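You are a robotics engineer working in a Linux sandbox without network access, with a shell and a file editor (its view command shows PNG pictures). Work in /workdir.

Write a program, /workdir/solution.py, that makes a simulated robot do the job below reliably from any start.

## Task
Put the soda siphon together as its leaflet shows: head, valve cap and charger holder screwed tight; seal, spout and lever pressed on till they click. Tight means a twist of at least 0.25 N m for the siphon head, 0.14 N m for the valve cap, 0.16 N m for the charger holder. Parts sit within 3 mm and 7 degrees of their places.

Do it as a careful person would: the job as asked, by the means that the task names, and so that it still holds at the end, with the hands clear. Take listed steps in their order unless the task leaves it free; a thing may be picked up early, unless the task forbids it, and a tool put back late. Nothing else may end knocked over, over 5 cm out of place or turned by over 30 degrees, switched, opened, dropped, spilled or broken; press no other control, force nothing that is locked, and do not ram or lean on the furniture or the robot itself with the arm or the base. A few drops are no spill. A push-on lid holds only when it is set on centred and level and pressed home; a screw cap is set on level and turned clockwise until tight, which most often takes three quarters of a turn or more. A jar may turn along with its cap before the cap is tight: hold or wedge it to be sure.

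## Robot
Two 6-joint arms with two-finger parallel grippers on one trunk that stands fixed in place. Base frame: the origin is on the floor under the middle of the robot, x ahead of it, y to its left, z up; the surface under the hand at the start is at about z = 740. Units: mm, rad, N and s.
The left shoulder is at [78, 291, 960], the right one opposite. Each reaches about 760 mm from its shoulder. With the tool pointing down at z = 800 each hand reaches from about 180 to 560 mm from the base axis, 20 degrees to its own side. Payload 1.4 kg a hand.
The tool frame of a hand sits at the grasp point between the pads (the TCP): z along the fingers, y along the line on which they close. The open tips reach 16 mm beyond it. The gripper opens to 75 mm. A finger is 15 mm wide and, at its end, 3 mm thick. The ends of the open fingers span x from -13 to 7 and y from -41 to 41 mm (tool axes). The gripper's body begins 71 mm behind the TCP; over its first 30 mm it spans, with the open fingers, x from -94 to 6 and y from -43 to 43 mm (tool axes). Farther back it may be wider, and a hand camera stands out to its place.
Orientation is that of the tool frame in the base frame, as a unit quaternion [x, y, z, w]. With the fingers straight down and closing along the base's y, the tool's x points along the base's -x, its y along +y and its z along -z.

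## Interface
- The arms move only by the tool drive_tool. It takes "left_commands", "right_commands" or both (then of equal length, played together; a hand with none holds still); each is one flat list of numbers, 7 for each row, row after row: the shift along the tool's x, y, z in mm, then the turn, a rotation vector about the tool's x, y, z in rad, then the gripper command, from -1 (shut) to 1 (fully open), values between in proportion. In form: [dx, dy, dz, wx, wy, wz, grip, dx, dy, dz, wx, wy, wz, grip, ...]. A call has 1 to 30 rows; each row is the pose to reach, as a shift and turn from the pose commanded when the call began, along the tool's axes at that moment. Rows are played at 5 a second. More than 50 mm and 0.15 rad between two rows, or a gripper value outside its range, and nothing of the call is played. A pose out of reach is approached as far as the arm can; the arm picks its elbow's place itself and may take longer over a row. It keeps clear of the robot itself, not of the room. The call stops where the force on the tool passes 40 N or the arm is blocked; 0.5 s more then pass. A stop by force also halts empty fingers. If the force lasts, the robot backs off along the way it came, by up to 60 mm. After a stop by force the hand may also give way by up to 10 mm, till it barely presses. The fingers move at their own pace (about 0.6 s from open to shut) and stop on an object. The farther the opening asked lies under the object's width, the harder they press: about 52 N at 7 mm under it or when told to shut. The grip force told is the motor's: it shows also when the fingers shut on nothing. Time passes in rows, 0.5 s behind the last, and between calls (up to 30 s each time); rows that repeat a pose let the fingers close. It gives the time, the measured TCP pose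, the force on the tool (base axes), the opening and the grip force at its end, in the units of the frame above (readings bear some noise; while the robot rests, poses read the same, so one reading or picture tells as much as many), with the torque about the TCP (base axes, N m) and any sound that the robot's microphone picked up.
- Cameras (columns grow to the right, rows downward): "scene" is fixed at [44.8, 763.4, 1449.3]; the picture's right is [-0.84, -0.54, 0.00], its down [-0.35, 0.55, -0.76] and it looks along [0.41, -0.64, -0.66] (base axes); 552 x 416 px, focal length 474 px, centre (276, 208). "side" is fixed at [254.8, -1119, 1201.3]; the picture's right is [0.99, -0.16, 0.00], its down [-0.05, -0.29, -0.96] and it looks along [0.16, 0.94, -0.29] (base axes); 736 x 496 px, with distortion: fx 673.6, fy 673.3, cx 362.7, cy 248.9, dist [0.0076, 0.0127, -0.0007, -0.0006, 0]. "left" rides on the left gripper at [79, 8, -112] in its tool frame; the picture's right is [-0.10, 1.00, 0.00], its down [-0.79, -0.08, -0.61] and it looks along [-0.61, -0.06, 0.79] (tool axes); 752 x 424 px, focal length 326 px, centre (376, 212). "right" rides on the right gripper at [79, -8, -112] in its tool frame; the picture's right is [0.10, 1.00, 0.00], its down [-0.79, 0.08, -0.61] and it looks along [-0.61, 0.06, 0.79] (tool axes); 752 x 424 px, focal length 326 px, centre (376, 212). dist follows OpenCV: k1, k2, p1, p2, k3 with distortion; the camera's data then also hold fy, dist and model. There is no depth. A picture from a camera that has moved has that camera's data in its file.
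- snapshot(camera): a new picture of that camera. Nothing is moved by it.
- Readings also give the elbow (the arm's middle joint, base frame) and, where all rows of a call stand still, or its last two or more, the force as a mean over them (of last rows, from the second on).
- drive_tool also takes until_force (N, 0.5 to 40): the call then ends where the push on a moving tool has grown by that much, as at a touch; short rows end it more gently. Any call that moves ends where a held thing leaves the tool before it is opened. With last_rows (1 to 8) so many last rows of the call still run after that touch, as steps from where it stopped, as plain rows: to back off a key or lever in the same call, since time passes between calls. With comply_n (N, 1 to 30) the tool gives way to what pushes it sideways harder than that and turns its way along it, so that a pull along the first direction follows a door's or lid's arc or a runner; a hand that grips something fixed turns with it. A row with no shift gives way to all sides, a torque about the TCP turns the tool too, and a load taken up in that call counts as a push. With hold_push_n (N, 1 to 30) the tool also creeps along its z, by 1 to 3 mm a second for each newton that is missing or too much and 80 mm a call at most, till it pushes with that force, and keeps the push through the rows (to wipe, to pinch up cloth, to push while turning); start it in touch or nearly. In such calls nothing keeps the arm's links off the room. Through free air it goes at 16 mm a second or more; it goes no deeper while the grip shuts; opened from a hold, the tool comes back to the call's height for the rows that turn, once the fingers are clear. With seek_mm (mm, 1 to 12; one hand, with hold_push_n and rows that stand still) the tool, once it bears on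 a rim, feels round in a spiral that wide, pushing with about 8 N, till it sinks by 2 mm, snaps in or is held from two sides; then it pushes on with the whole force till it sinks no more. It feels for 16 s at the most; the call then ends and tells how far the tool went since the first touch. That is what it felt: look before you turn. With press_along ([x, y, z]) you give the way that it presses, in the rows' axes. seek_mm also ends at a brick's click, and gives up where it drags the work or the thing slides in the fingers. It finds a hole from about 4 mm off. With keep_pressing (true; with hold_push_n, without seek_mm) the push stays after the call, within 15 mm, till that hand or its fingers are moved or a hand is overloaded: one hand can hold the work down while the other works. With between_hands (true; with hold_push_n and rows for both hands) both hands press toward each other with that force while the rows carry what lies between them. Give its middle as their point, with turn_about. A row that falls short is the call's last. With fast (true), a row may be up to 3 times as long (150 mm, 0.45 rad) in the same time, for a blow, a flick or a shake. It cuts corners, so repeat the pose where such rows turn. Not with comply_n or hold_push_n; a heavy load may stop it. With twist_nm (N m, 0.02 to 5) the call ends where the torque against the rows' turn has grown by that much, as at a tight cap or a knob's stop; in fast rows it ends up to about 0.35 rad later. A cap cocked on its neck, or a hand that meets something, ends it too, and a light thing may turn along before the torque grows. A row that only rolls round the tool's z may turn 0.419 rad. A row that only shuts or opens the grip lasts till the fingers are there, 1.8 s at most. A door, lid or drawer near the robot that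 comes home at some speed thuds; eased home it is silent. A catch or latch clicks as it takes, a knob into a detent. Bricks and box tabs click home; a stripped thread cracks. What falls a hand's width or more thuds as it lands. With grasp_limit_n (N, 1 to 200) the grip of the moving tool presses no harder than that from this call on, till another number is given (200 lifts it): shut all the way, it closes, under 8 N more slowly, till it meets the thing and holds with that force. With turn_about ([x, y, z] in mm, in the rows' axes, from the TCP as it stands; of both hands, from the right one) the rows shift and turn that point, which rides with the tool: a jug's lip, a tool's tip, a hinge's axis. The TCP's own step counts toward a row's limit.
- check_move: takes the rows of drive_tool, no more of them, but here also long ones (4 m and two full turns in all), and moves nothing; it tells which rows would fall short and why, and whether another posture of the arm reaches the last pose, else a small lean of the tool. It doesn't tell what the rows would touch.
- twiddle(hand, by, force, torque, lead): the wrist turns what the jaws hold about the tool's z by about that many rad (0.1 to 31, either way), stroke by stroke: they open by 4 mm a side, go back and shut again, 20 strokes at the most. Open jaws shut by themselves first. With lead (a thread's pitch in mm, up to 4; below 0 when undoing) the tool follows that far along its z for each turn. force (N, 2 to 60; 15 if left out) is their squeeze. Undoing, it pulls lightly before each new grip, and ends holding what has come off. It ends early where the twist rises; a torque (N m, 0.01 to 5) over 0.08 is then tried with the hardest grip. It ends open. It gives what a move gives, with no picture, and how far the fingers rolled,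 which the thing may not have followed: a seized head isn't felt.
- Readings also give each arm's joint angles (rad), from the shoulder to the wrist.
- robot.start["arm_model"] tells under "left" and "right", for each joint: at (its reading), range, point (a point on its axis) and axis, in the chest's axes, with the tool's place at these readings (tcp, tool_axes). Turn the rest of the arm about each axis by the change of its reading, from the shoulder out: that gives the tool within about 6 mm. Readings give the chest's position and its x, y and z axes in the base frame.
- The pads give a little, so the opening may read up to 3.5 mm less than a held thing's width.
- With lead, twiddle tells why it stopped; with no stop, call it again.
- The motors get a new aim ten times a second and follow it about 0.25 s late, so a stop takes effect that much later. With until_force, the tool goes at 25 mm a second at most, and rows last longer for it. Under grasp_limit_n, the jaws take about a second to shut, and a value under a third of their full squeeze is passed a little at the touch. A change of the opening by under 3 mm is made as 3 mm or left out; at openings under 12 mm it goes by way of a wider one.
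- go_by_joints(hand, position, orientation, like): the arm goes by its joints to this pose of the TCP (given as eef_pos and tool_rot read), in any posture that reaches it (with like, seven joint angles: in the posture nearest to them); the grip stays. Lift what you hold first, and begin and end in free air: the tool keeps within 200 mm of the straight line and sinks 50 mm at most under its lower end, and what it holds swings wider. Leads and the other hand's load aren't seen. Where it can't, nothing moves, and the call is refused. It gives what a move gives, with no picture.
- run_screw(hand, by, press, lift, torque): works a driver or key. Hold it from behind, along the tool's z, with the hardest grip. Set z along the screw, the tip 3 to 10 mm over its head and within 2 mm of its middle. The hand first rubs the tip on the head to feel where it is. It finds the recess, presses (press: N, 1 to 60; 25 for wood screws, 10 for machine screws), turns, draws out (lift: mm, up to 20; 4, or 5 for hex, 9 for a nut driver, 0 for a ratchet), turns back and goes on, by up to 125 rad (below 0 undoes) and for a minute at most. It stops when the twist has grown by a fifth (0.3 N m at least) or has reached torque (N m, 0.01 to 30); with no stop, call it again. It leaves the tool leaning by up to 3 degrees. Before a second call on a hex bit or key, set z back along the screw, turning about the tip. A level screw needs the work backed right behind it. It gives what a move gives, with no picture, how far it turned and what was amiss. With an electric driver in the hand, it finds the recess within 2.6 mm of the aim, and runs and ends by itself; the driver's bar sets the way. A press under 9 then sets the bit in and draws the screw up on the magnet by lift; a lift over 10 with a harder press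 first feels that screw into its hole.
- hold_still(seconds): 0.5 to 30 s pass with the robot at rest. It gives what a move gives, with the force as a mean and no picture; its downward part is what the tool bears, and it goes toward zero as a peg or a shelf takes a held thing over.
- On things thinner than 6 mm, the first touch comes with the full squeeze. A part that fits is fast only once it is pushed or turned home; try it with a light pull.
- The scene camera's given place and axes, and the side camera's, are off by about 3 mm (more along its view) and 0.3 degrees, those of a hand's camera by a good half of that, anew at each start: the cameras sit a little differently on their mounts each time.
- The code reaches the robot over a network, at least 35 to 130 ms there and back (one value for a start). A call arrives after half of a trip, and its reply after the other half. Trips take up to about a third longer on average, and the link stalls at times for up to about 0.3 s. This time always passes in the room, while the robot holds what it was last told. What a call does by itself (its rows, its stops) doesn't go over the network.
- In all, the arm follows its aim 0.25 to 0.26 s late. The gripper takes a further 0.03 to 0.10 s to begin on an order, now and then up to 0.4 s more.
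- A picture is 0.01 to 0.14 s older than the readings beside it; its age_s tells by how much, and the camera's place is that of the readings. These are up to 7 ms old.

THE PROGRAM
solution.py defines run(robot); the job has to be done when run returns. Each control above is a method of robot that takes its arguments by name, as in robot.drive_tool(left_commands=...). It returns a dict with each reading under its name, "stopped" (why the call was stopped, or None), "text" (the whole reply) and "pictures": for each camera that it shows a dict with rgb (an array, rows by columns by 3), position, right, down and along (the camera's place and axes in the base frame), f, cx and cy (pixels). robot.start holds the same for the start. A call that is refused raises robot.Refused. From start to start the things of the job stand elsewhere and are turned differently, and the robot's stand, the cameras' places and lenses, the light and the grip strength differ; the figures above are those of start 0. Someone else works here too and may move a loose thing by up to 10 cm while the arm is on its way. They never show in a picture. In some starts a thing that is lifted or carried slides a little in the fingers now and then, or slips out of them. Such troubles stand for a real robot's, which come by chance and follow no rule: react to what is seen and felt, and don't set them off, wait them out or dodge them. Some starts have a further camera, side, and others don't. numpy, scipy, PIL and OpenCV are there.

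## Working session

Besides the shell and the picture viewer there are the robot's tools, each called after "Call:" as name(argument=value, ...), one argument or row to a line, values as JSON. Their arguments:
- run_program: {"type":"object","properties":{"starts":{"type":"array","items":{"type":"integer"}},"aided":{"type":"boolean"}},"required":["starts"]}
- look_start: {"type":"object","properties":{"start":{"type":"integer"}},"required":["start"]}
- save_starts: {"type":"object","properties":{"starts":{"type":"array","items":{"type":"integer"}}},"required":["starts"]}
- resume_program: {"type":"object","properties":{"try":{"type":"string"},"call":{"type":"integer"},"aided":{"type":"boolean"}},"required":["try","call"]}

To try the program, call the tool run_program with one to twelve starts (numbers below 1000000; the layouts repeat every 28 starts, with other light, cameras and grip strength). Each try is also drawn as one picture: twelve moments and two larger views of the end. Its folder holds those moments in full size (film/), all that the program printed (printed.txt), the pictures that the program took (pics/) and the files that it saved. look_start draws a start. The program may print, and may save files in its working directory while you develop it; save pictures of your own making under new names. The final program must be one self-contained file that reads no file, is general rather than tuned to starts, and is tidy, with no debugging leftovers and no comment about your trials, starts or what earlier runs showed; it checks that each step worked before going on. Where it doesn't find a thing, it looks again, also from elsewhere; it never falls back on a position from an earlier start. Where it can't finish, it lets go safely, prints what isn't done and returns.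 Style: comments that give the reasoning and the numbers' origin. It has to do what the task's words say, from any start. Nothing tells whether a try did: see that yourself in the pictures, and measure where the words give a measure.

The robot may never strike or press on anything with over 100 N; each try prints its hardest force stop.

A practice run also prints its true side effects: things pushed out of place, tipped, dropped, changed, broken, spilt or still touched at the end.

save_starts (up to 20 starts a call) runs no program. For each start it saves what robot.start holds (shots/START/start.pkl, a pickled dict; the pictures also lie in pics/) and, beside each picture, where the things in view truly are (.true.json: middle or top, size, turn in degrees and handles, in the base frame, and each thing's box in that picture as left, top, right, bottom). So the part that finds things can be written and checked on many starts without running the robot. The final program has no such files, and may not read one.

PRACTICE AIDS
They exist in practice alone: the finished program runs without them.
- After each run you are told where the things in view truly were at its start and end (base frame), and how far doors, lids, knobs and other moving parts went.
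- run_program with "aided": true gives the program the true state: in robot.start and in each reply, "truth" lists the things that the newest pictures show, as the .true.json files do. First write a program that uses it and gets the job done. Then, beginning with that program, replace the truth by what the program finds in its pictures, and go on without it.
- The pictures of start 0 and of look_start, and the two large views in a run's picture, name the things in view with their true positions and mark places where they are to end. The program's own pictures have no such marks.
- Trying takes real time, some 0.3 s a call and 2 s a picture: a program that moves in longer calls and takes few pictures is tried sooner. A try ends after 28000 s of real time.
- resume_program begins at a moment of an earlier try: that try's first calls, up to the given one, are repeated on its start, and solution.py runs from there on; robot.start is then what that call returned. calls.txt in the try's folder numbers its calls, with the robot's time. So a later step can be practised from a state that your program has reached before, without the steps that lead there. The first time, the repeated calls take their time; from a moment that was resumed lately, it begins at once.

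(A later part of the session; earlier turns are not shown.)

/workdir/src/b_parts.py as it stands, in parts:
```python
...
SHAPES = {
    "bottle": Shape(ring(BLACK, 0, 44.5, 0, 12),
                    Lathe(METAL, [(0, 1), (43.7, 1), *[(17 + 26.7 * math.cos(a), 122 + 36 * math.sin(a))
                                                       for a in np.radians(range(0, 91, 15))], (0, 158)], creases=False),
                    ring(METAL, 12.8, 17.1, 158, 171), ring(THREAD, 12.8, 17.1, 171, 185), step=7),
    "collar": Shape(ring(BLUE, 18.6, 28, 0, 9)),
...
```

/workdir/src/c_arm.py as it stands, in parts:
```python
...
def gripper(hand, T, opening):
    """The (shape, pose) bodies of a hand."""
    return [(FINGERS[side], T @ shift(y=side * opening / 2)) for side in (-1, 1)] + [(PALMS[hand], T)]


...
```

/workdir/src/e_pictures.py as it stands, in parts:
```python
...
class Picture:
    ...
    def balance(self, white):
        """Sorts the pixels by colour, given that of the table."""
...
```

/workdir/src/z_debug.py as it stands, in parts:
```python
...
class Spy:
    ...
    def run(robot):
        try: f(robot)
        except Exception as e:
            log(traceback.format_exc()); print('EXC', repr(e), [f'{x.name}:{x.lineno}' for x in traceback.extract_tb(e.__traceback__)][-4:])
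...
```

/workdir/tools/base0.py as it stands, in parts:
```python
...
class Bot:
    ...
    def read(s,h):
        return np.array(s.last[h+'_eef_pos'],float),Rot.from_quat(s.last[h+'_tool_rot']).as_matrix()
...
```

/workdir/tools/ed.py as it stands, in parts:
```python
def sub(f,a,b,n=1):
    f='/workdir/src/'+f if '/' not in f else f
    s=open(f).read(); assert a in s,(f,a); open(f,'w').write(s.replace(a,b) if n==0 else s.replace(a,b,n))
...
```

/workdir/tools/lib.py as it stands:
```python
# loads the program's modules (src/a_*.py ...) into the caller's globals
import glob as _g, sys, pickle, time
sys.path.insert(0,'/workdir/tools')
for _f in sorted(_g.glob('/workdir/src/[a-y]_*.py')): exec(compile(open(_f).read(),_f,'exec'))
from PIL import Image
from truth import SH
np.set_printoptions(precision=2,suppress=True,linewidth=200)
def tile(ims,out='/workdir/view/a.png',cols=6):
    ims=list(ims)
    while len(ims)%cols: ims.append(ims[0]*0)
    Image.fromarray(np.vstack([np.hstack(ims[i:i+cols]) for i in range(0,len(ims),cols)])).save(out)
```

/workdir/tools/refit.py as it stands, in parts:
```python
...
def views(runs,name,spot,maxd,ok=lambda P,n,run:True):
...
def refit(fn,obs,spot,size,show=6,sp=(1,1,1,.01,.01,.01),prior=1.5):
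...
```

```bash
cd /workdir; cat src/i_skills.py
```

```text
# ---------------------------------------------------------------------------
# Looking, picking up and setting down
# ---------------------------------------------------------------------------

def aimed(hand, x, y, z, yaw, lean):
    """A tool pose of the left hand, or its mirror image for the right one."""
    return shift(x, SIDE[hand] * y, z) @ turn("z", SIDE[hand] * yaw) @ turn("y", -lean) @ DOWN


# These six views of each hand cover the table in reach, and their turns show the wrist's errors.
SURVEY = [(290, 190, 1010, 0, -2), (380, 220, 1030, 0, 14), (470, 220, 1050, 0, 30), (400, 90, 1000, 80, 0),
          (430, 330, 1000, -80, 0), (330, 300, 995, 90, -12)]
PARKED = (300, 430, 1030, 30, 14)
SQUEEZE = {"bottle": 200, "gasket": 10, "seal": 4, "spring": 10}  # N; rubber and the spring would give


class Hands(Planner):
    def __init__(self, robot):
        super().__init__(robot)
        self.held = dict.fromkeys(SIDE)  # the Hold that each hand grips

    def load(self, hand):
        return next((name for name in self.things() if self.parent[name] == hand), None)

    def look(self, hands, *wanted):
        """Takes pictures and learns from all in them. Tells which things were seen in place and which missed."""
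        pictures, seen = [self.snap(hand) for hand in hands], {}
        for name in wanted:
            if name not in SPINS and self.parent[name] == "head":
                self.find_swing(name, pictures)
        for picture in pictures:
            for name, there in self.see(picture, wanted).items():
                seen[name] = there or seen.get(name, False)
        return seen

    def miss(self, name):
        self.strayed.add(name)
        return Trouble(f"the {name} isn't where it was")

    def park(self, hand):
        goal = aimed(hand, *PARKED)
        if np.linalg.norm(gap(self.pose(hand), goal)[:3]) > 30:
            self.travel(hand, goal)

    def survey(self):
        """Pictures of the whole table. Every survey after the first takes them from a little elsewhere."""
        pictures, aside = [], np.array([40, 60, 15, 25, 5]) * bool(self.support)
        for hand in SIDE:
            self.park(hand)
        for hand in [hand for hand in SIDE if not self.held[hand]]:
            self.grip[hand] = OPEN
            for view in SURVEY:
                goal = aimed(hand, *(view + aside * self.chance.uniform(-1, 1, 5)))
                q = self.posture(hand, goal)
                if leeway(q) > 0 and Room(self, hand).clearance(goal, q, OPEN, True) > 20:
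                    self.travel(hand, goal)
                    pictures.append(self.snap(hand))
                    self.see_fingers(pictures[-1])
                    self.see(pictures[-1], [])
            self.park(hand)
        return pictures

    def close_views(self, hand, spot, radius):
        """Goes on to each of two views of a spot that lie at a wide angle."""
        across = None
        self.park(OTHER[hand])
        self.grip[hand] = OPEN
        for _ in range(2):
            if (view := self.viewpoint(hand, spot, radius, across)) is not None:
                self.travel(hand, view)
                yield
                across = spot - self.pose(hand + " eye")[:3, 3]

    def free_hand(self, spot):
        hand = "left" if spot[1] > 0 else "right"
        return OTHER[hand] if self.held[hand] else hand

    def inspect(self, name):
        """Seeks a thing in close pictures of where it was thought to be."""
        self.strayed.add(name)
        spot, pictures = apply(self.pose(name), SHAPES[name].middle), []
        hand, stack = self.free_hand(spot), name in self.parent.values()
        for _ in self.close_views(hand, spot + 40 * stack * UP, SHAPES[name].radius):
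            pictures.append(self.snap(hand))
            self.see(pictures[-1], [])
        if pictures and stack:
            self.find_siphon(pictures)
        elif pictures:
            self.find(pictures, [name], spot)

    def seek(self, name):
        """Looks for a thing where it last was, then all over the table. What shows but faintly gets a close look."""
        if name in self.parent:
            self.inspect(name)
        if name in self.strayed and name not in self.parent.values():
            self.find(self.survey(), [name])
            if name not in self.strayed and self.support[name] < 0.6:
                self.inspect(name)
        if name in self.strayed:
            if not self.parent.get(name):
                raise Trouble(f"the {name} is nowhere to be seen")
            self.strayed.remove(name)  # it hasn't fallen off the siphon, so it is still on there

    def begin(self):
        """Finds all things on the table."""
        for hand in SIDE:
            x, y, z = self.read[hand][:3, 3]
            if z < 985 and self.floor > TABLE:
                self.slide(hand, pose((min(x, 400), y, 990), self.read[hand]))
        if self.floor > TABLE:
            pictures = self.survey()
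            # The boldest things set the cameras right. The leaflet comes next, as its print may pass for a small part.
            self.find(pictures, list(CUES)[:7])
            if "bottle" in self.strayed:
                raise Trouble("the bottle is nowhere to be seen")
            self.find_leaflet(pictures)
            self.find_table(pictures)
            self.find(pictures)
            self.floor = TABLE
        for name in SEATS:
            if name in self.strayed or self.support[name] < 0.5:
                self.seek(name)
                self.support[name] = 1

    def close_in(self, name, hand, T, opening, stops):
        """Brings a hand to the pose T on a thing, looking anew when it is so many mm from there."""
        anchors = {name} | ({"head"} if self.parent[name] == "head" else set())
        for back in stops:
            self.slide(hand, self.pose(name) @ T @ shift(z=-back))
            self.unsettle(name, 1 + back / 12)
            seen = self.look([hand], *anchors)
            if not any(seen.get(anchor) for anchor in anchors):
                raise self.miss(self.root(name))
            self.grip[hand] = opening
        goal = self.pose(name) @ T
        self.slide(hand, goal, 8)
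        self.settle(hand, goal, within=0.7)

    def squeeze(self, name, hand, width, force):
        self.fingers(hand, 0, grasp_limit_n=force)
        if not self.grips(hand, width):
            raise self.miss(self.root(name))

    def grips(self, hand, width):
        """Whether the fingers have stopped on something so wide. The pads give by up to 3.5 mm."""
        return max(width - 5, 0.6) < self.opening[hand] < width + 3

    def pick(self, name, grasp):
        hand, lift = grasp.hand, 25
        if self.parent[name]:
            lift = max(SEATS[name].entry + HOVER - self.height(name), 5)
        self.park(OTHER[hand])
        self.grip[hand] = OPEN
        self.travel(hand, self.pose(name) @ grasp.T @ shift(z=-BACK))
        self.close_in(name, hand, grasp.T, grasp.opening, (BACK, 18))
        self.squeeze(name, hand, grasp.hold.width, SQUEEZE.get(name, 30))
        # The pads centre the part between them and set its sides along them.
        pads = pose(apply(self.pose(name), grasp.hold.frame[:3, 3]), self.pose(hand))
        off = apply(inv(self.pose(hand)), pads[:3, 3])[1]
        self.hang(name, hand, pose(-off * pads[:3, 1]) @ self.pose(name), pads, (1, 0, 1, 1, 1, 1),
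                  sigmas((0.5, 0.2, 0.5), (0.5, 1.5, 0.5)))
        self.held[hand] = grasp.hold
        goal = shift(z=lift) @ self.pose(hand)
        self.slide(hand, goal, 8)
        self.settle(hand, goal, within=6)  # a load makes the wrist sag
        self.look([hand], name)

    def aim(self, kind, name, T):
        """The pose, spun as suits the arm, in which to leave a held part at a station; None if there is none."""
        hand, grasp = self.parent[name], inv(self.local[name])
        family = Family(self.held[hand], 0, spins(10 if name in SPINS else 360) @ grasp)
        _, best = kind(self, {hand: Room(self, hand, OTHER[hand])}, name, T, [family], 0.2).best(hand, 0)
        return None if best is None else T @ best @ inv(grasp)

    def let_go(self, name, parent, T, spread, play):
        hand = self.parent[name]
        self.fingers(hand, self.held[hand].width + 2 * play)
        self.add(name, parent, inv(self.pose(parent)) @ T, spread)
        self.held[hand] = None

    def set_down(self, name, T=None):
        """Puts a held thing on the table: at a pose if that can be done, else wherever it can."""
        anywhere = (resting(name, tilt, *spot, degrees)
                    for spot in itertools.islice(self.free_spots(name, SHAPES[name].radius), 6)
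                    for tilt in RESTS[name] for degrees in range(0, 360, 30))
        aims = (self.aim(OnTable, name, T) for T in itertools.chain([] if T is None else [T], anywhere))
        hand, T = self.parent[name], next((T for T in aims if T is not None), None)
        if T is None:
            raise Trouble(f"the {name} can't be set down")
        self.park(OTHER[hand])
        self.travel(hand, shift(z=25) @ T @ inv(self.local[name]))
        self.unsettle(name)
        self.look([hand], name)
        goal = shift(z=4) @ T @ inv(self.local[name])
        self.slide(hand, goal, 8)
        self.step(hand, (0, 0, TABLE - 1 - apply(self.pose(name), SHAPES[name].skin)[:, 2].min()), 1.5)
        off = gap(T, self.pose(name))[:3]
        if np.linalg.norm(off) > 8 or apply(self.pose(name), SHAPES[name].skin)[:, 2].min() > TABLE + 3:
            self.vacant &= np.linalg.norm(PLACES - T[:2, 3], axis=2) > 30
            self.step(hand, 30 * UP)
            raise Trouble(f"the {name} doesn't come down on the table")
        T = pose(off * (1, 1, 0)) @ T
        self.let_go(name, None, T, resting_spread(name, T, 4, 4), PLAY)
        self.withdraw(hand, BACK)
        self.loosen(hand, sigmas(2, 0.3))
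        if not self.look([hand], name).get(name):
            self.seek(name)

    def hemmed(self, spot):
        """How many of the parts round a spot no hand could take, each in its turn, if the bottle stood there."""
        start, names, count = self.local["bottle"], list(SEATS), 0
        self.local["bottle"] = shift(*spot, TABLE)
        for k, name in enumerate(names):
            if math.dist(self.pose(name)[:2, 3], spot) < 250:
                count += OnTable(self, self.rooms(*names[:k]), name, self.pose(name), families(name)).least() > 7
        self.local["bottle"] = start
        return count

    def move_bottle(self):
        """Stands the bottle where both arms can work on it, and it is in the way of as little as may be."""
        if self.parent["bottle"]:
            return self.set_down("bottle")
        rooms, kinds = self.rooms(), families("bottle")
        here = OnTable(self, rooms, "bottle", self.pose("bottle"), kinds)
        for spot in sorted(itertools.islice(self.free_spots("bottle", 45), 4), key=self.hemmed):
            if np.linalg.norm(spot - here.T[:2, 3]) < 25:
                return
            there = OnTable(self, rooms, "bottle", shift(*spot, TABLE), kinds)
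            if grasp := transfer(here, there):
                self.pick("bottle", grasp)
                return self.set_down("bottle", there.T)

    def fetch(self, name):
        """Takes a part in hand so that it can be fitted, by way of the table if need be."""
        for _ in range(3):
            grasp, stop = self.plan(name)
            if grasp is None:
                grasp, stop = self.plan(name, 0.45)
            if grasp is None:
                self.strayed.add(name)  # it may not lie quite as it seemed to
                raise Trouble(f"there is no way to take the {name}")
            self.pick(name, grasp)
            if stop is None:
                return
            self.set_down(name, stop.T)
        raise Trouble(f"the {name} doesn't come to lie as it should")


# ---------------------------------------------------------------------------
# Fitting the parts
# ---------------------------------------------------------------------------

class Fitter(Hands):
    def __init__(self, robot):
        super().__init__(robot)
        self.seated, self.done = set(), []  # parts that are on their seats, and those that need nothing more

    def tool_for(self, name, height, aside=(0, 0, 0), spun=None):
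        """The tool's pose that has the held part above its seat."""
        seat = self.seat(name)
        if name in SPINS:
            seat = seat @ turn("z", heading((inv(seat) @ (self.pose(name) if spun is None else spun))[:3, 0]))
        return pose(aside) @ seat @ shift(z=height) @ inv(self.local[name])

    def watch(self, hand, spot):
        """Brings the other hand's camera to see a spot from the side."""
        other = OTHER[hand]
        view = self.viewpoint(other, spot, 12, spot - self.pose(hand + " eye")[:3, 3])
        if view is not None:
            self.grip[other] = OPEN
            self.travel(other, view)

    def carry(self, name):
        """Takes a held part to just above its entry, with the other hand watching."""
        hand, entry, T = self.parent[name], SEATS[name].entry, self.aim(OnSeat, name, self.seat(name))
        if T is None:
            self.set_down(name)
            raise Trouble(f"the {name} can't be fitted as it was held")
        self.park(OTHER[hand])
        self.travel(hand, self.tool_for(name, entry + HOVER + 3, spun=T))
        self.watch(hand, apply(T, (0, 0, entry + 3)))

    def sight(self, name, doubt):
        """Looks with both cameras at a held part and its seat, which may both have moved a little."""
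        hand, base = self.parent[name], SEATS[name].parent
        for share in (doubt, 4):
            self.unsettle(name, share)
            self.unsettle(base, share / 2)
            seen = self.look([hand, OTHER[hand]], name, base)
            if seen.get(name, True) and seen.get(base, True):
                return
        if not seen.get(base, True):
            raise self.miss("bottle")
        raise Trouble(f"the {name} has turned in the fingers")

    def lower(self, name, goal, aside):
        """Lowers a held part towards a height above its seat; tells whether it got there.

        The arm is a spring of 1 to 3 N/mm, so a part that is caught shows as a lag behind the command. Short steps
        keep that lag, and the push, small.
        """
        hand, lag = self.parent[name], -1.0  # friction alone takes up a millimetre when the arm turns back
        while (now := self.height(name)) > goal + 0.7:
            way = gap(self.pose(name), self.seat(name))[:3] + aside
            down = min(2.5 if now > SEATS[name].entry - 16 or lag > 1 else 8, max(now - goal, 1.5))
            self.step(hand, (*np.clip(0.4 * way[:2], -0.5, 0.5), -down), max(down / 3, 1.3))
            lag = max(lag + down - (now - self.height(name)), 0)
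            if lag > 2.8:
                return False
        return True

    def insert(self, name):
        """Pecks at a seat till the part goes in as far as the fingers allow.

        The closest fits have 0.4 mm of play, and both the pictures and each move are off by about as much. So a
        part that is caught is lifted a little and tried again close by, in a widening pattern.
        """
        hand, level = self.parent[name], SEATS[name].entry
        self.sight(name, 1.5)
        self.slide(hand, self.tool_for(name, level + HOVER), 6)
        for peck in range(20):
            aside = 0.25 * math.sqrt(peck) * turn("z", 137.5 * peck)[:3, 0]
            if peck % 5 == 0:
                self.slide(hand, self.tool_for(name, level + 4), 4)
                self.sight(name, 0.5 if peck else 0.2)
            self.slide(hand, self.tool_for(name, level + 3, aside), 4)
            self.settle(hand, self.tool_for(name, level + 2, aside), self.local[name][:3, 3])
            goal = release_height(name, inv(self.local[name]), self.held[hand].width) + 1
            if self.lower(name, goal, aside):
                # A light part may have been pushed up between the pads instead.
                self.sight(name, 1)
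                if self.height(name) < goal + 2.5:
                    return
            level = min(self.height(name) + 0.5, SEATS[name].entry)
        raise Trouble(f"the {name} doesn't go in")

    def proud(self, name):
        """How far above its seat a part stands that has been set on but not yet fastened."""
        return 0 if name in CLICKS and self.clicked else SEATS[name].loose

    def release(self, name):
        """Lets a part go in its seat, and checks that it stays there."""
        hand = self.parent[name]
        T = self.tool_for(name, self.proud(name)) @ self.local[name]
        # A spout or lever droops by 6 degrees on its pin, and may swing on it.
        spread = sigmas((0.7, 0.7, 2), (1.5, 1.5, 3) if name in SPINS else (2, 5, 0))
        self.let_go(name, SEATS[name].parent, T, np.diag(spread ** 2), 3)
        self.withdraw(hand, 35)
        self.check(name, [hand, OTHER[hand]])

    def sits(self, name, hands):
        """Whether a part is seen to be set on as it should, or is hidden in its seat."""
        def looks():
            if hands:
                yield hands
                self.loosen(name, sigmas((1.5, 1.5, 5), 5))
                yield hands
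            spot = apply(self.seat(name), (0, 0, SEATS[name].entry))
            hand = self.free_hand(spot)
            for _ in self.close_views(hand, spot, 15):
                yield [hand]

        seen = None
        for cameras in looks():
            seen = self.look(cameras, name, SEATS[name].parent).get(name)
            off = inv(self.seat(name)) @ self.pose(name)
            # A part on its way home is no worse off than one that has just been set on.
            if (seen is not False and np.abs(off[:2, 3]).max() < 2.7 and -2.7 < off[2, 3] < self.proud(name) + 2.7
                    and angle(off[:3, 2], UP) < (5 if name in SPINS else 12)):
                self.seated.add(name)
                return True
        self.seated.discard(name)
        if not seen:
            self.strayed.add(name)
        return False

    def check(self, name, hands):
        if not self.sits(name, hands):
            raise Trouble(f"the {name} doesn't sit as it should")
```

```bash
cd /workdir; cat src/j_fasten.py src/k_job.py
```

```text
# ---------------------------------------------------------------------------
# Screwing and pressing
# ---------------------------------------------------------------------------

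# Where each screwed part is gripped, and the twist (N m) that the task asks for.
THREADS = {"head": (Hold(shift(z=53), 22.4), 0.25), "cap": (Hold(shift(z=11), 32), 0.14),
           "holder": (Hold(shift(z=62), 29.6), 0.16)}
# Where each part that clicks is pressed. Spout and lever are gripped, since they lock at whatever bearing they have
# when they click. The seal ends flush with its ring, so the fingertips, 10 mm apart, just bear on it.
CLICKS = {"spout": Hold(shift(z=13), 15.4, False), "seal": Hold(shift(z=9.7), 10), "lever": Hold(shift(z=39), 15.8, False)}


def from_above(middle, degrees, lean, depth):
    """Tool poses that lean about the pads' line, with the fingertips so deep beyond a point."""
    return pose(middle) @ np.array([turn("z", a) for a in degrees]) @ turn("y", -lean) @ DOWN @ shift(-1, 0, depth - 16)


class Fastener(Fitter):
    def downward(self, hand, force):
        """A push from the fingertips that ends well within the bottle's foot, and so can't tip it."""
        way = self.pose("bottle")[:3, 3] - apply(self.pose(hand), (0, 0, 12))
        return force * unit(way * (0.7, 0.7, 1))

    def stroke(self, name, degrees=None):
        """The cost, hand, first tool pose on the seat, and sweep of the best stroke that turns a screwed part.

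        With degrees, it is the whole siphon that is to turn so far, with this part for a handle.
        """
        hold, options = THREADS[name][0], []
        middle = apply(self.seat(name) @ shift(z=self.height(name) if name in self.seated else 0), hold.frame[:3, 3])
        axis = self.pose("bottle")[:3, 3] if degrees else middle
        sweeps = np.arange(0, min(degrees or 150, 150) + 10, 10)
        turns = pose(axis) @ np.array([turn("z", -a) for a in sweeps]) @ pose(-axis)
        for hand, room in self.rooms(name).items():
            for lean in (10, 15, 20, 25, 35):
                firsts = from_above(middle, range(0, 360, 10), lean, 8)
                poses = turns[:, None] @ firsts
                postures = self.posture(hand, np.array([poses, shift(z=-10) @ poses, poses @ shift(z=-20)]))
                free = leeway(postures).min(axis=0) > 0.08
                clear = [within and room.clearance(T, q, hold.width + 2 * PLAY) > 3
                         for T, q, within in zip(firsts, postures[0, 0], free[0])]
                free &= [np.roll(clear, 0 if degrees else k) for k in range(len(sweeps))]
                sweep = 10 * free.cumprod(axis=0).sum(axis=0) - 10
                if sweep.max() >= min(40, sweeps[-1]):
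                    first = np.flatnonzero(sweep == sweep.max())
                    options.append(((sweeps[-1] - sweep.max()) / 30 + lean / 15, hand,
                                    inv(self.seat(name)) @ firsts[first[len(first) // 2]], sweep.max()))
        return min(options, key=lambda option: option[0], default=(np.inf, None, None, 0))

    def reach(self, name, hand, T, opening):
        """Takes a hand to 20 mm short of a pose on the siphon."""
        if hand is None:
            raise Trouble(f"no hand can get at the {name}")
        self.park(OTHER[hand])
        self.grip[hand] = opening
        self.travel(hand, self.seat(name) @ T @ shift(z=-20))

    def turn_siphon(self, degrees):
        """Turns the siphon clockwise on the table by its topmost screwed part, which can't come loose that way."""
        name = [name for name in THREADS if name in self.done][-1]
        width = THREADS[name][0].width
        while degrees > 7:
            _, hand, T, sweep = self.stroke(name, degrees)
            self.reach(name, hand, T, width + 2 * PLAY)
            self.close_in(name, hand, inv(self.pose(name)) @ self.seat(name) @ T, width + 2 * PLAY, (20,))
            self.squeeze(name, hand, width, 200)
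            before = self.pose("head")
            turned = self.spin(hand, self.pose("bottle")[:3, 3], min(sweep, degrees))
            self.local["bottle"] = self.local["bottle"] @ turn("z", -turned)
            self.fingers(hand, width + 2 * PLAY)
            self.withdraw(hand, 25)
            self.loosen("bottle", sigmas((3, 3, 0), (0, 0, 5)))
            seen = self.look([hand], name, "head")
            if not (seen.get(name) or seen.get("head")):
                raise self.miss("bottle")
            degrees -= max((-heading((inv(before) @ self.pose("head"))[:3, 0]) + 20) % 360 - 20, 5)

    def screw(self, name):
        """Screws a part down, stroke by stroke. All three threads take three turns."""
        (hold, torque), seat = THREADS[name], SEATS[name]
        _, hand, T, sweep = self.stroke(name)
        self.reach(name, hand, T, hold.width + 2 * PLAY)
        first, total = (self.seat(name) @ T)[:3, :3], 0
        while total < 1500:
            middle = apply(self.pose(name), hold.frame[:3, 3])
            grasp = inv(self.pose(name)) @ pose(middle, first) @ shift(-1, 0, 8 - 16)
            self.close_in(name, hand, grasp, hold.width + 2 * PLAY, (0,) if total else (20, 0))
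            self.squeeze(name, hand, hold.width, 200)
            # Pressed on the table, the bottle stands a twist of 0.025 N m for each newton.
            self.bear(hand, self.downward(hand, 12))
            middle = apply(self.pose(name), hold.frame[:3, 3])
            turned, tight = self.spin(hand, middle, sweep, twist_nm=0.15), False
            if self.last["stopped"]:
                more, tight = self.tighten(hand, middle, torque)
                turned += more
            self.bear(hand, np.zeros(3))
            self.fingers(hand, hold.width + 2 * PLAY)
            sunk = min(seat.loose * turned / 1080, self.height(name))
            self.local[name] = self.local[name] @ shift(z=-sunk) @ turn("z", -turned)
            self.loosen(name, sigmas((0, 0, 0.3), (0, 0, 5)))
            self.unsettle(name, 3 if tight else 2)
            if tight:
                self.withdraw(hand, 25)
            self.look([hand], name, "head")
            if tight and self.height(name) < seat.loose / 2:
                return
            if tight:
                raise Trouble(f"the {name} jams before it is home")
            self.spin(hand, middle, -turned)
            total += max(turned, 30)
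        self.seated.discard(name)
        raise Trouble(f"the thread of the {name} doesn't take")

    def tighten(self, hand, middle, torque):
        """Twists in small steps up to twice the torque. Tells how far that went and whether the torque was reached.

        The joints' friction puts up to 0.15 N m into the reading, and the bottle turns along before it can do harm.
        """
        self.bear(hand, self.downward(hand, 7 + 55 * torque))
        turned, most = 0, 0
        for _ in range(8):
            turned += self.spin(hand, middle, 2)
            most = max(most, self.last[hand + "_ft_torque"][2])
            if most > 2 * torque + 0.1:
                break
        turned += self.spin(hand, middle, -2)
        return turned, most > torque + 0.15

    def pressing(self, name):
        """The cost, hand and tool pose on the seat that suit pressing a part home."""
        hold, options = CLICKS[name], []
        middle = apply(self.seat(name), hold.frame[:3, 3])
        bearings = np.arange(0, 360, 15 if hold.round else 180) + heading(self.seat(name)[:3, 0])
        poses = np.concatenate([from_above(middle, bearings, lean, 0) for lean in range(-15, 36, 5)])
        poses = poses @ (shift(x=-0.3) if hold.round else shift(z=7))
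        line = unit((self.pose("bottle")[:3, 3] - middle) * (0.7, 0.7, 1))
        for hand, room in self.rooms(name).items():
            postures = self.posture(hand, np.array([poses, shift(z=-15) @ poses, poses @ shift(z=-25)]))
            # The wrist is soft, so it had best lie on the line of the push.
            wrists = poses[:, :3] @ np.r_[-WRIST_TO_TCP, 1] - middle
            costs = strain(postures, 0.1).max(axis=0) + np.linalg.norm(np.cross(wrists, line), axis=1) / 25
            opening = hold.width + (0 if hold.round else 2 * PLAY)
            cost, index = cheapest(costs + self.whim(len(costs)), lambda k: crowding(
                room.clearance(shift(z=4) @ poses[k], postures[0, k], opening)), 20)
            if index is not None:
                options.append((cost, hand, inv(self.seat(name)) @ poses[index]))
        return min(options, key=lambda option: option[0], default=(np.inf, None, None))

    def press(self, name):
        hold, (_, hand, T) = CLICKS[name], self.pressing(name)
        opening = hold.width + (0 if hold.round else 2 * PLAY)
        self.reach(name, hand, T, opening)
        self.watch(hand, apply(self.pose(name), hold.frame[:3, 3]))
        self.unsettle(name, 2)
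        self.look([hand, OTHER[hand]], name, "head")
        if hold.round:
            above = shift(z=self.height(name) + 3)
            self.close_in(name, hand, inv(self.pose(name)) @ self.seat(name) @ above @ T, opening, (4,))
            self.step(hand, -3 * UP, 1)
        else:
            self.close_in(name, hand, T, opening, (8,))
            self.squeeze(name, hand, hold.width, 200)
            self.straighten(name, hand)
        self.push(hand)
        self.fingers(hand, opening)
        self.withdraw(hand, 25)
        if self.clicked:
            self.local[name] = self.local[name] @ shift(z=-self.height(name))
        self.loosen(name, sigmas((0.2, 0.2, 1.5), 2))
        self.unsettle(name, 2)
        if not self.clicked:
            self.check(name, [hand, OTHER[hand]])
            raise Trouble(f"the {name} doesn't click")
        self.look([hand, OTHER[hand]], name, "head")

    def straighten(self, name, hand):
        """Sets a gripped part upright on its pin and turns it to its bearing."""
        for _ in range(5):
            self.loosen(name, sigmas(0.2, 2))
            self.unsettle(name, 0.5)
            seen = self.look([hand, OTHER[hand]], name, "head").get(name)
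            off = gap(self.pose(name), self.seat(name)) * (0, 0, 0, 1, 1, 1)
            if seen and np.abs(off / sigmas(1, (3, 3, 1.5))).max() < 1:
                return
            straight = nudge(self.pose(name), off)
            self.slide(hand, straight @ inv(self.pose(name)) @ self.pose(hand), 4)
            self.local[name] = inv(self.pose("head")) @ straight
        raise Trouble(f"the {name} doesn't come to point the right way")

    def push(self, hand):
        """Pushes ever harder till something clicks, staying under the robot's force stop at 40 N."""
        start, way = apply(self.pose(hand), (0, 0, 16)), self.downward(hand, 1)
        for force in range(6, 60, 3):
            reply = self.bear(hand, force * way)
            slid = np.linalg.norm((apply(self.pose(hand), (0, 0, 16)) - start)[:2]) > 12
            if self.clicked or slid or reply["stopped"] or np.linalg.norm(reply[hand + "_ft_force"]) > 37:
                break
        self.bear(hand, np.zeros(3))


# ---------------------------------------------------------------------------
# The job
# ---------------------------------------------------------------------------

TRIES = 7  # for each step


class Job(Fastener):
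    def effort(self, name):
        """The cost of what is still to do with a part, as the siphon now stands."""
        cost = self.stroke(name)[0] if name in THREADS else self.pressing(name)[0] if name in CLICKS else 0
        if name in self.seated:
            return cost
        rooms, kinds = self.rooms(name), families(name)
        here, seat = OnTable(self, rooms, name, self.pose(name), kinds), OnSeat(self, rooms, name, self.seat(name), kinds)
        # A grasp that can't be had where the part lies can be had after setting it down elsewhere,
        # and what can't be fastened as it stands may yet be after another turn.
        return seat.least(np.minimum(here.rough, np.minimum.reduceat(here.bias(), here.starts[:-1]) + 4)) + min(cost, 12)

    def orient(self, name):
        """Turns the siphon so that a seat off its axis lies well for the hands."""
        if not SEATS[name].T[:2, 3].any():
            return
        start, turns = self.local["bottle"], np.arange(0, 360, 30)

        def turned(index, reckon):
            self.local["bottle"] = start @ turn("z", -turns[index])
            return reckon(name)

        costs = (turns > 0) * 2 + turns / 180 + [turned(index, self.effort) for index in range(len(turns))]
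        _, index = cheapest(costs, lambda index: 0 if name in self.seated or turned(index, self.plan)[0] else 50, 6)
        self.local["bottle"] = start
        if index:
            self.turn_siphon(turns[index])

    def mount(self, name):
        if self.parent[name] == SEATS[name].parent and name not in self.seated:
            self.sits(name, [])
        if self.parent[name] in SIDE and self.setbacks % 3 == 2:
            self.set_down(name)  # a new grasp may do better
        if name not in self.seated:
            if self.parent[name] not in SIDE:
                self.orient(name)
                self.fetch(name)
            self.carry(name)
            self.insert(name)
            self.release(name)
        if name in THREADS or (name in CLICKS and not self.clicked):
            if self.effort(name) > 8:
                self.orient(name)
            (self.screw if name in THREADS else self.press)(name)
        self.done.append(name)

    def back_off(self):
        """Ends any push, and takes the hands out of the work."""
        for hand in SIDE:
            name = self.load(hand)
            if self.force[hand].any():
                self.bear(hand, np.zeros(3))
            if name:
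                self.fingers(hand, 0)
                if not self.grips(hand, self.held[hand].width):
                    T = resting(name, RESTS[name][0], *self.pose(name)[:2, 3], 0)
                    self.add(name, None, T, resting_spread(name, T, 5, 5))
                    self.strayed.add(name)
                    self.held[hand] = name = None
            if name in SEATS and np.linalg.norm(gap(self.pose(name), self.seat(name))[:2]) < 15:
                self.slide(hand, shift(z=max(SEATS[name].entry + HOVER - self.height(name), 0)) @ self.pose(hand), 6)
            elif not name and Room(self, hand).clearance_at(self.q[hand]) < 15:
                self.fingers(hand, self.opening[hand] + PLAY)
                self.withdraw(hand, BACK)

    def recover(self):
        """Finds again what has strayed. Setbacks that go on may come from the siphon having been moved."""
        if self.setbacks % 3 == 0 and "bottle" in self.parent.values():
            self.strayed.add("bottle")
        for name in self.things():
            if name in self.strayed:
                self.seek(name)

    def attempt(self, step, *args):
        """Does a step, starting over from where things stand after each setback."""
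        for self.setbacks in range(TRIES):
            try:
                if self.setbacks:
                    self.back_off()
                    if step != self.finish:
                        self.recover()
                return step(*args)
            except (Trouble, self.robot.Refused) as trouble:
                print(f"Setback: {trouble}.")
        raise Trouble("too many setbacks")

    def finish(self):
        """Leaves both hands empty and clear of everything."""
        self.back_off()
        for hand in SIDE:
            if name := self.load(hand):
                self.set_down(name)
        for hand in SIDE:
            self.grip[hand] = OPEN
            self.park(hand)

    def work(self):
        self.attempt(self.begin)
        self.attempt(self.move_bottle)
        for name in SEATS:
            self.clicked = False
            self.attempt(self.mount, name)


def run(robot):
    job = Job(robot)
    try:
        job.work()
        print("The siphon is put together.")
    except Trouble:
        print("Not done:", ", ".join(name for name in SEATS if name not in job.done))
    try:
        job.attempt(job.finish)
    except Trouble:
        print("Not done: taking the hands clear.")
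```

```bash
cd /workdir; cat src/z_debug.py; cat tools/full.py tools/ed.py tools/lg.sh tools/pecks.py tools/build.py; cat tools/refit.py; cat /tmp/rf2.py; ls runs | tail -30; du -sh runs; df -h /workdir | tail -1
```

```text
# ======================= development harness (not part of the final program) =======================
import pickle, time, base64, zlib, traceback
from PIL import Image
np.set_printoptions(precision=2, suppress=True, linewidth=220)
TRUE = {'bottle':'siphon bottle','collar':'neck collar','sleeve':'level sleeve','riser':'riser tube','gasket':'neck gasket','head':'siphon head','piston':'valve piston','spring':'valve spring','cap':'valve cap','spout':'siphon spout','seal':'inlet seal','charger':'gas charger','holder':'charger holder','lever':'siphon lever'}
LOG = open('log.txt', 'w', buffering=1) if 'OFFLINE' not in globals() else None
CALLS = LOG and open('calls.pkl', 'wb')
def log(*a):
    if LOG: print(*a, file=LOG)

class Spy:
    def __init__(s, robot, n=0): s.r, s.n, s.start, s.Refused, s.truth = robot, n, robot.start, robot.Refused, {}
    def __getattr__(s, k):
        f = getattr(s.r, k)
        def call(**kw):
            s.n += 1; r = f(**kw)
            for t in r.get('truth') or []: s.truth[t['name']] = t
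            if k != 'snapshot' and 'time_s' in r:
                h = kw.get('hand') or ('left' if 'left_commands' in kw else 'right'); c = kw.get(h + '_commands', [])
                pickle.dump((s.n, k, kw, {a: b for a, b in r.items() if a not in ('pictures', 'truth')}), CALLS); CALLS.flush()
                extra = [l for l in r['text'].split('\n') if l and not l.startswith(('left_', 'right_', 'time_s', 'chest', 'left joints allow', 'right joints allow'))]
                log(f"  #{s.n} {r['time_s']:.1f} {k[:5]} {h[0]} n{len(c)//7}", np.array(c[-7:]), {a: b for a, b in kw.items() if 'commands' not in a} or '', '->', r[h + '_eef_pos'], 'F', r[h + '_ft_force'], 'M', r[h + '_ft_torque'], 'w', r[h + '_gripper_width'], r[h + '_gripper_force'], extra or '')
            return r
        return call

_see = Sight.see
def see(self, picture, names, others=True):
    before = {n: (self.pose(n), self.spread(n, self.recall(picture))) for n in self.things()}; T0 = picture.T
    seen = _see(self, picture, names, others)
    if LOG and others:
        n = getattr(picture, 'n', self.robot.n); self.recall(picture); im = cv2.resize(picture.rgb, None, fx=2, fy=2, interpolation=cv2.INTER_CUBIC)
        for name in self.things():
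            o = Outline(picture, SHAPES[name], self.pose(name), self.bodies(name))
            for u in o.uv * 2 + 0.5: cv2.circle(im, (int(u[0] * 16), int(u[1] * 16)), 8, {True: (0, 255, 0), False: (255, 0, 255), None: (0, 200, 255)}[seen.get(name)], -1, cv2.LINE_AA, 4)
        Image.fromarray(picture.rgb).save(f'r{n:04d}.png'); Image.fromarray(im[::-1, ::-1]).save(f'o{n:04d}.jpg', quality=85)
        held = [m for m in self.things() if self.parent[m] in SIDE]
        log(f'  #{n} look {picture.hand[0]}', 'seen', ' '.join(m.upper() if m in names else m[:3] for m in seen if seen[m]), '| MISSED' * (not all(seen.values())), *[m.upper() if m in names else m[:3] for m in seen if not seen[m]],
            *[f'| {m} rel {offs(self, m)} sd {np.sqrt(np.diag(self.spread(m, SEATS[m].parent))) * (1, 1, 1, 57, 57, 57)}' for m in held if m in SEATS])
        pickle.dump((picture.hand, picture.T, {m: self.pose(m) for m in self.things()}, {h: (self.pose(h), self.opening[h]) for h in SIDE}, seen, T0, before, np.median(self.whites[picture.hand], axis=0)), open(f'o{n:04d}.pkl', 'wb'))
    return seen
Sight.see = see
_snap = Arms.snap
def snap(self, hand):
    p = _snap(self, hand); p.n = self.robot.n; return p
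Arms.snap = snap

def offs(self, m):
    D = inv(pose(self.seat(m)[:3, 3])) @ self.pose(m)
    return np.r_[D[:3, 3], np.degrees(D[:2, 2])]

def tr(self, *names):
    return {n: (t['centre'], t['foot_top_z'], t['tilt'], t['yaw']) for n in names if (t := self.robot.truth.get(TRUE[n]))}

def checkpoint(self, tag):
    d = {k: v for k, v in self.__dict__.items() if k not in ('robot', 'last', 'album', 'latest', 'chance')}
    d['held'] = {h: g and g.__dict__ for h, g in self.held.items()}
    pickle.dump((self.robot.n, d), open(f'cp_{tag}.pkl', 'wb')); log('CHECKPOINT', tag, self.robot.n)

def start(robot, cls):
    if 'RESUME' in globals():
        n, d = pickle.loads(zlib.decompress(base64.b64decode(RESUME[min(RESUME, key=lambda t: abs(t - robot.start['time_s']))]))); self = cls(Spy(robot, n)); self.__dict__.update(d); self.take(robot.start)
        self.held = {h: g and Hold(**g) for h, g in self.held.items()}
        return self
    return cls(Spy(robot))

def brief(f):
    def run(robot):
        try: f(robot)
        except Exception as e:
            log(traceback.format_exc()); print('EXC', repr(e), [f'{x.name}:{x.lineno}' for x in traceback.extract_tb(e.__traceback__)][-4:])
    return run

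_lower = Fitter.lower
def lower(self, name, goal, aside):
    o = offs(self, name); ok = _lower(self, name, goal, aside); log('PECK', name, ok, 'aim', np.array(aside)[:2], 'from', o, 'to', offs(self, name)); return ok
Fitter.lower = lower

def traced(cls, name, tag=False):
    f = getattr(cls, name)
    def g(self, *a, **k):
        if tag and LOG: checkpoint(self, f'{self.robot.n}_{name}_{a[0] if a else ""}')
        log('>>', name, *[x for x in a if isinstance(x, (str, int, float, np.integer))]); t = time.time()
        try: r = f(self, *a, **k)
        except Trouble as e: log('!!', name, e); raise
        if name in ('tighten', 'push', 'sits'): log('<<', name, r, self.clicked)
        if name in ('release', 'screw', 'press'): log('<<', name, a[0], offs(self, a[0]).round(1), 'yaw', round(heading((inv(self.seat(a[0])) @ self.pose(a[0]))[:3, 0]), 1), tr(self, a[0], 'head'))
        return r
    setattr(cls, name, g)
for _n in 'survey inspect seek pick set_down carry sits turn_siphon tighten straighten push orient back_off recover release'.split(): traced(Job, _n)
for _n in 'mount insert screw press move_bottle'.split(): traced(Job, _n, True)
_run = run
@brief
def run(robot):
    global Job
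    J = Job; job = start(robot, J); Job = lambda robot: job
    try: _run(robot)
    finally: Job = J; print('time', job.last['time_s'], 'calls', job.robot.n)
def sub(f,a,b,n=1):
    f='/workdir/src/'+f if '/' not in f else f
    s=open(f).read(); assert a in s,(f,a); open(f,'w').write(s.replace(a,b) if n==0 else s.replace(a,b,n))
def between(f,a,b,new):
    "replaces from the start of a up to (not including) b"
    f='/workdir/src/'+f if '/' not in f else f
    s=open(f).read(); i=s.index(a); j=s.index(b,i+1) if b else len(s); open(f,'w').write(s[:i]+new+s[j:])
#!/bin/bash
# lg.sh RUN from to : compact log
awk -v a=$2 -v b=$3 '{if (match($0,/^  #[0-9]+/)) n=substr($0,4,RLENGTH-3)+0; if (n>=a && n<=b) print}' /workdir/runs/$1*/log.txt | sed -E 's/ +/ /g; s/\[ /[/g; s/ drive//; s/ sd \[.*//; s/(seen)( (block|leaflet))*/\1/' | cut -c1-${4:-170}
# pecks.py RUN : pecks per insertion
import sys,glob,re,collections
R=collections.defaultdict(list)
for d in sorted(glob.glob(f'/workdir/runs/{sys.argv[1]}*')):
    cur=None
    for l in open(d+'/log.txt'):
        if l.startswith('>> insert'): cur=[l.split()[2],0,'']; R[cur[0]].append((d[-4:],cur))
        elif l.startswith('PECK'): cur[1]+=1
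        elif l.startswith('!! insert'): cur[2]='T' if 'turned' in l else 'X' if 'go in' in l else '?'
for m,v in R.items():
    out=collections.defaultdict(list)
    for s,c in v: out[s].append(f'{c[1]}{c[2]}')
    print(m.ljust(8),' | '.join(f"{s}: {','.join(x)}" for s,x in out.items()))
# build.py [experiment.py] [run/cp_tag ...]  -> solution.py (dev);  build.py final -> solution.py without the harness
import sys,glob,pickle,zlib,base64,re
a=sys.argv[1:]; s=''.join(open(f).read() for f in sorted(glob.glob('/workdir/src/[a-y]_*.py')))
if a!=['final']:
    s+=open('/workdir/src/z_debug.py').read(); R={}
    for x in a:
        if x.endswith('.py'): s+='\n'+open(x).read()
        else:
            f=glob.glob(f'/workdir/runs/{x}*.pkl')[0]; n=int(re.search(r'cp_(\d+)',f)[1]); d=f.rsplit('/',1)[0]
            t=[float(m[2]) for l in open(d+'/log.txt') if (m:=re.match(r'  #(\d+) ([\d.]+) ',l)) and int(m[1])<=n][-1]
            R[t]=base64.b64encode(zlib.compress(open(f,'rb').read())); print(d[14:],'resume at call',n,'t',t)
    if R: s+='\nRESUME=%r\n'%R
open('/workdir/solution.py','w').write(s); compile(s,'solution.py','exec')
# refit(name, fn, runs): fits the keyword parameters of fn (-> Shape) to saved close views
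exec(open('/workdir/tools/lib.py').read())
import glob,inspect,os
def views(runs,name,spot,maxd,ok=lambda P,n,run:True):
    out=[]
    for run in [r for p in runs for r in sorted(glob.glob(f'/workdir/runs/{p}*'))]:
        for f in sorted(glob.glob(run+'/o*.pkl')):
            hand,T,P,G,seen=pickle.load(open(f,'rb'))[:5]; n=int(f[-8:-4]); raw=f'{run}/r{n:04d}.png'
            if name not in P or not os.path.exists(raw) or not seen.get(name) or not ok(P,n,run): continue
            p=apply(inv(T),apply(P[name],spot)); 
            if p[2]<50 or np.linalg.norm(p)>maxd or abs(p[0]/p[2])>1 or abs(p[1]/p[2])>.55: continue
            pic=Picture(dict(rgb=np.array(Image.open(raw).convert('RGB')),f=326.2,cx=376,cy=212),T); pic.balance((200,200,200))
            others=[(SHAPES[m],P[m]) for m in P if m!=name and m in SHAPES]+[b for h in G for b in gripper(h,*G[h])]
            out.append((pic,P[name],others,f'{run[-8:]}:{n}'))
    return out
def pts(pic,sh,T,others):
    P,t=sh.edges(T,pic.eye,1.2); W=apply(T,P); uv=pic.project(W); d=pic.project(W+.1*t@T[:3,:3].T)-uv; nn=unit(d[:,::-1]*(-1,1)+1e-12)
    far=np.linalg.norm(W-pic.eye,axis=1); ok=pic.inside(uv)&(sh.cast(T,pic.eye,pic.rays(uv))[0]>far-.3)
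    for k in(-4,0,4): ok&=cast(others,pic.eye,pic.rays(uv+k*nn))[0]>far-1.5
    return P,uv,nn,ok
def refit(fn,obs,spot,size,show=6,sp=(1,1,1,.01,.01,.01),prior=1.5):
    par={k:p.default for k,p in inspect.signature(fn).parameters.items()}; free=list(par); p0=np.array(list(par.values()),float); p=p0.copy(); m=len(p)
    Ts=[T for _,T,_,_ in obs]; S=pose(spot)
    for it,K in enumerate([4,4,3,3,2.5,2,2,1.5,1.5,1.5]):
        sh=fn(*p); sh2=[fn(*(p+np.eye(m)[j]*1e-3)) for j in range(m)]
        A=np.zeros((m+6*len(obs),)*2); b=np.zeros(len(A)); res=[]; w0=1/(.05 if it<1 else prior)**2
        A[:m,:m]+=np.eye(m)*w0; b[:m]+=(p0-p)*w0
        for i,(pic,T0,others,_) in enumerate(obs):
            T=Ts[i]; P,uv,nn,ok=pts(pic,sh,T,others); s=slice(m+6*i,m+6*i+6); pw=1/np.array(sp)**2; A[s,s]+=np.diag(pw); b[s]+=pw*gap(T@S,T0@S)
            if ok.sum()<5: continue
            off,w=pic.find_edges(uv[ok],nn[ok],K); J=np.zeros((ok.sum(),len(A)))
            for j in range(m):
                P2,_=sh2[j].edges(T,pic.eye,1.2)
                if len(P2)==len(P): J[:,j]=((pic.project(apply(T,P2[ok]))-uv[ok])*nn[ok]).sum(1)/1e-3
            for j in range(6): J[:,m+6*i+j]=((pic.project(apply(nudge(T@S,np.eye(6)[j]*1e-4)@inv(S),P[ok]))-uv[ok])*nn[ok]).sum(1)/1e-4
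            w=w/(1+(off/(K/3))**2)**2; A+=J.T@(J*w[:,None]); b+=J.T@(w*off); res.append(np.sqrt((w*off**2).sum()/(w.sum()+1e-9)))
        d=np.linalg.solve(A,b); p+=d[:m]; Ts=[nudge(T@S,d[m+6*i:m+6*i+6])@inv(S) for i,T in enumerate(Ts)]
    sd=np.sqrt(np.diag(np.linalg.inv(A))[:m]); print(len(obs),'views',' '.join(f'{k}={x:.2f}'+('?' if s>.4 else '') for k,x,s in zip(free,p,sd)),'rms',np.mean(res).round(2))
    sh=fn(*p); ims=[]
    for i in np.linspace(0,len(obs)-1,show).astype(int):
        pic,_,others,tag=obs[i]; T=Ts[i]; P,uv,nn,ok=pts(pic,sh,T,others); c=pic.project(apply(T,spot)); k=330/size*apply(inv(pic.T),apply(T,spot))[2]/326
        M=np.array([[-k,0,165+k*c[0]],[0,-k,165+k*c[1]]]); im=cv2.warpAffine(pic.rgb,M,(330,330),flags=cv2.INTER_CUBIC); im=(255*(im/255.)**.7).astype(np.uint8)
        for q in uv[ok]@M[:,:2].T+M[:,2]: cv2.circle(im,(int(q[0]*16),int(q[1]*16)),10,(255,0,255),-1,cv2.LINE_AA,4)
        cv2.putText(im,tag,(3,14),0,.45,(255,255,0),1); ims.append(im)
    return ims
exec(open('/workdir/tools/refit.py').read())
def collar(ri=18.6,ro=28,h=9): return Shape(ring(BLUE,ri,ro,0,h),step=30)
def gasket(ri=5.8,ro=17,h=6): return Shape(ring(RED,ri,ro,0,h),step=30)
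def sleeve(ri=8.8,ro=12.3,zf=55.9,rf=17.4,h=59): return Shape(Lathe(WHITE,[(ri,0),(ro,0),(ro,zf),(rf,zf),(rf,h),(ri,h),(ri,0)]),step=30)
def riser(z0=0,r=3.9,zc=158,rc=8.2,zf=169.7,rf=15.8,zt=172.9,rs=4): return Shape(Lathe(YELLOW,[(0,z0),(r,z0),(r,zc),(rc,zf),(rf,zf),(rf,zt),(rs,zt),(rs,180),(0,180)]),step=30)
def bottle(rf=44.5,hf=12,rb=43.7,zs=122,hs=36,rn=17.1,zt=171,ri=12.8,rt=17.1,top=185):
    return Shape(ring(BLACK,0,rf,0,hf),Lathe(METAL,[(0,1),(rb,1),*[(17+(rb-17)*math.cos(a),zs+hs*math.sin(a)) for a in np.radians(range(0,91,15))],(0,zs+hs)],creases=False),ring(METAL,ri,rn,zs+hs,zt),ring(THREAD,ri,rt,zt,top),step=50)
def piston(r=6.3,h=6.7,rs=2.4,z=33,rt=1.8,top=36): return Shape(Lathe(BRASS,[(0,0),(r,0),(r,h),(rs,h),(rs,z),(rt,top),(0,top)]),step=30)
def spring(ri=4.5,ro=5.8,h=13): return Shape(ring(METAL,ri,ro,0,h),step=30)
def cap(ro=16,h=15,rh=3.3): return Shape(Lathe(BLACK,[(12,0),(ro,0),(ro,h),(rh,h),(rh,12.5),(12,12.5),(12,0)]),step=30)
def seal(ri=4.3,ro=9.5,h=9.7): return Shape(ring(ORANGE,ri,ro,0,h),step=30)
def charger(rn=4.2,zn=9.8,r=8.9,z1=18,z2=55.6,r3=7.4,z3=61,r4=4.4,top=64): return Shape(Lathe(SLATE,[(0,0),(rn,0),(rn,zn),(r,z1),(r,z2),(r3,z3),(r4,top),(0,top)]),step=30)
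F=dict(collar=(collar,4,80,220),gasket=(gasket,3,60,200),sleeve=(sleeve,30,100,220),riser=(riser,160,90,230),bottle=(bottle,165,110,230),piston=(piston,18,55,190),spring=(spring,6,35,190),cap=(cap,7,55,190),seal=(seal,5,40,200),charger=(charger,32,90,220))
rows=[]
for m in sys.argv[2:]:
    fn,z,size,maxd=F[m]; obs=views(['042','03'],m,(0,0,z),maxd,(lambda P,n,run:'gasket' not in P or P['gasket'][2,3]<800) if m=='bottle' else lambda *a:True); rng=np.random.default_rng(0)
    if len(obs)>50: obs=[obs[i] for i in sorted(rng.choice(len(obs),50,replace=False))]
    print(m,end=' '); rows.append(np.hstack([cv2.resize(i,(250,250),interpolation=cv2.INTER_AREA) for i in refit(fn,obs,(0,0,z),size,sp=(1.5,1.5,1.5,.02,.02,.02))]))
Image.fromarray(np.vstack(rows)).save(f'/workdir/view/{sys.argv[1]}.png')
040_start2830
040_start2831
040_start2832
040_start2833
040_start2834
040_start2835
040_start2836
040_start2837
040_start2838
040_start2839
041_start2840
041_start2841
041_start2842
041_start2843
041_start2844
041_start2845
041_start2859
041_start2863
041_start2864
041_start2866
042_start2818
042_start2819
042_start2820
042_start2821
042_start2822
042_start2824
042_start2825
042_start2861
043_start2822
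044_start2821
4.0G	runs
/dev/vda        252G  5.7G   76G   7% /
```

```bash
cd /workdir; export OPENBLAS_NUM_THREADS=1; cp -r src /tmp/src_bak6; cat /tmp/rf.py; sed -i 's/if len(obs)>50: obs=\[obs\[i\] for i in sorted(rng.choice(len(obs),50,replace=False))\]/pass/' /tmp/rf2.py
python - <<'E'
exec(open('/workdir/tools/ed.py').read())
sub('/workdir/tools/refit.py',"def views(runs,name,spot,maxd,ok=lambda P,n,run:True):\n    out=[]","def views(runs,name,spot,maxd,ok=lambda P,n,run:True,most=40):\n    out=[]")
sub('/workdir/tools/refit.py',"""            pic=Picture(dict(rgb=np.array(Image.open(raw).convert('RGB')),f=326.2,cx=376,cy=212),T); pic.balance((200,200,200))
            others=[(SHAPES[m],P[m]) for m in P if m!=name and m in SHAPES]+[b for h in G for b in gripper(h,*G[h])]
            out.append((pic,P[name],others,f'{run[-8:]}:{n}'))
    return out""","""            others=[(SHAPES[m],P[m]) for m in P if m!=name and m in SHAPES]+[b for h in G for b in gripper(h,*G[h])]
            out.append(((raw,T),P[name],others,f'{run[-8:]}:{n}'))
    if len(out)>most: out=[out[i] for i in sorted(np.random.default_rng(0).choice(len(out),most,replace=False))]
    def load(raw,T):
        pic=Picture(dict(rgb=np.array(Image.open(raw).convert('RGB')),f=326.2,cx=376,cy=212),T); pic.directions=None; return pic
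    return [(load(*o[0]),*o[1:]) for o in out]""")
E
for m in collar gasket sleeve riser bottle; do timeout 250 python /tmp/rf2.py rf_$m $m; done
```

```text
exec(open('/workdir/tools/refit.py').read())
def head(r=23.2,deck=40,under=29.2,ti=6.7,to=11.2,top=62,ix=51.2,ii=9.9,io=13.4,itop=49.2,sx=37.9,ly=32.5,pr=3.8,pz=49.5,ptop=52,pr2=2.8,l1=64.3,w1=13.9,l2=48.6,w2=11.3,l3=40.7,w3=8.6):
    def arm(d,length,hw,ro):
        plan=[(10,hw)]+[(length-ro*(1-math.cos(a)),hw-ro*(1-math.sin(a))) for a in np.radians([0,30,60,90])]
        return Block(GREEN,apply(turn('z',d),[(x,s*y,z) for x,y in plan for s in(-1,1) for z in(under,deck-.05)]))
    pin=lambda at:Lathe(BRASS,[(0,deck),(pr,deck),(pr,pz),(pr2,ptop),(0,ptop)],at)
    return Shape(Lathe(GREEN,[(0,26),(18,26),(18,0),(r,0),(r,deck),(0,deck)]),ring(BRASS,ti,to,deck,top),ring(BRASS,ii,io,deck,itop,(ix,0,0)),pin((-sx,0,0)),pin((0,ly,0)),arm(0,l1,w1,7),arm(180,l2,w2,5),arm(90,l3,w3,6),step=30)
obs=views(['042'],'head',(0,0,40),200); print(len(obs))
rng=np.random.default_rng(0); obs=[obs[i] for i in sorted(rng.choice(len(obs),48,replace=False))]
# start from poses at which the deck matches
obs=[(p,T@shift(z=-2),o,t) for p,T,o,t in obs]
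ims=refit(head,obs,(10,0,35),130,show=12,sp=(2,2,2,.02,.02,.02))
Image.fromarray(np.vstack([np.hstack(ims[i:i+4]) for i in(0,4,8)])).save('/workdir/view/a.png')
collar 40 views ri=18.50 ro=27.96 h=8.90 rms 0.16
gasket 40 views ri=5.72 ro=17.02 h=5.87 rms 0.18
sleeve 40 views ri=8.73 ro=12.28 zf=56.11 rf=17.42 h=59.16 rms 0.17
riser 40 views z0=-0.23? r=4.03 zc=154.96 rc=8.41 zf=169.88 rf=15.73 zt=173.02 rs=3.85 rms 0.21
bottle 40 views rf=44.70 hf=17.10 rb=44.05 zs=119.25 hs=38.24 rn=17.67 zt=170.74 ri=12.89 rt=17.75 top=184.74 rms 0.22
```

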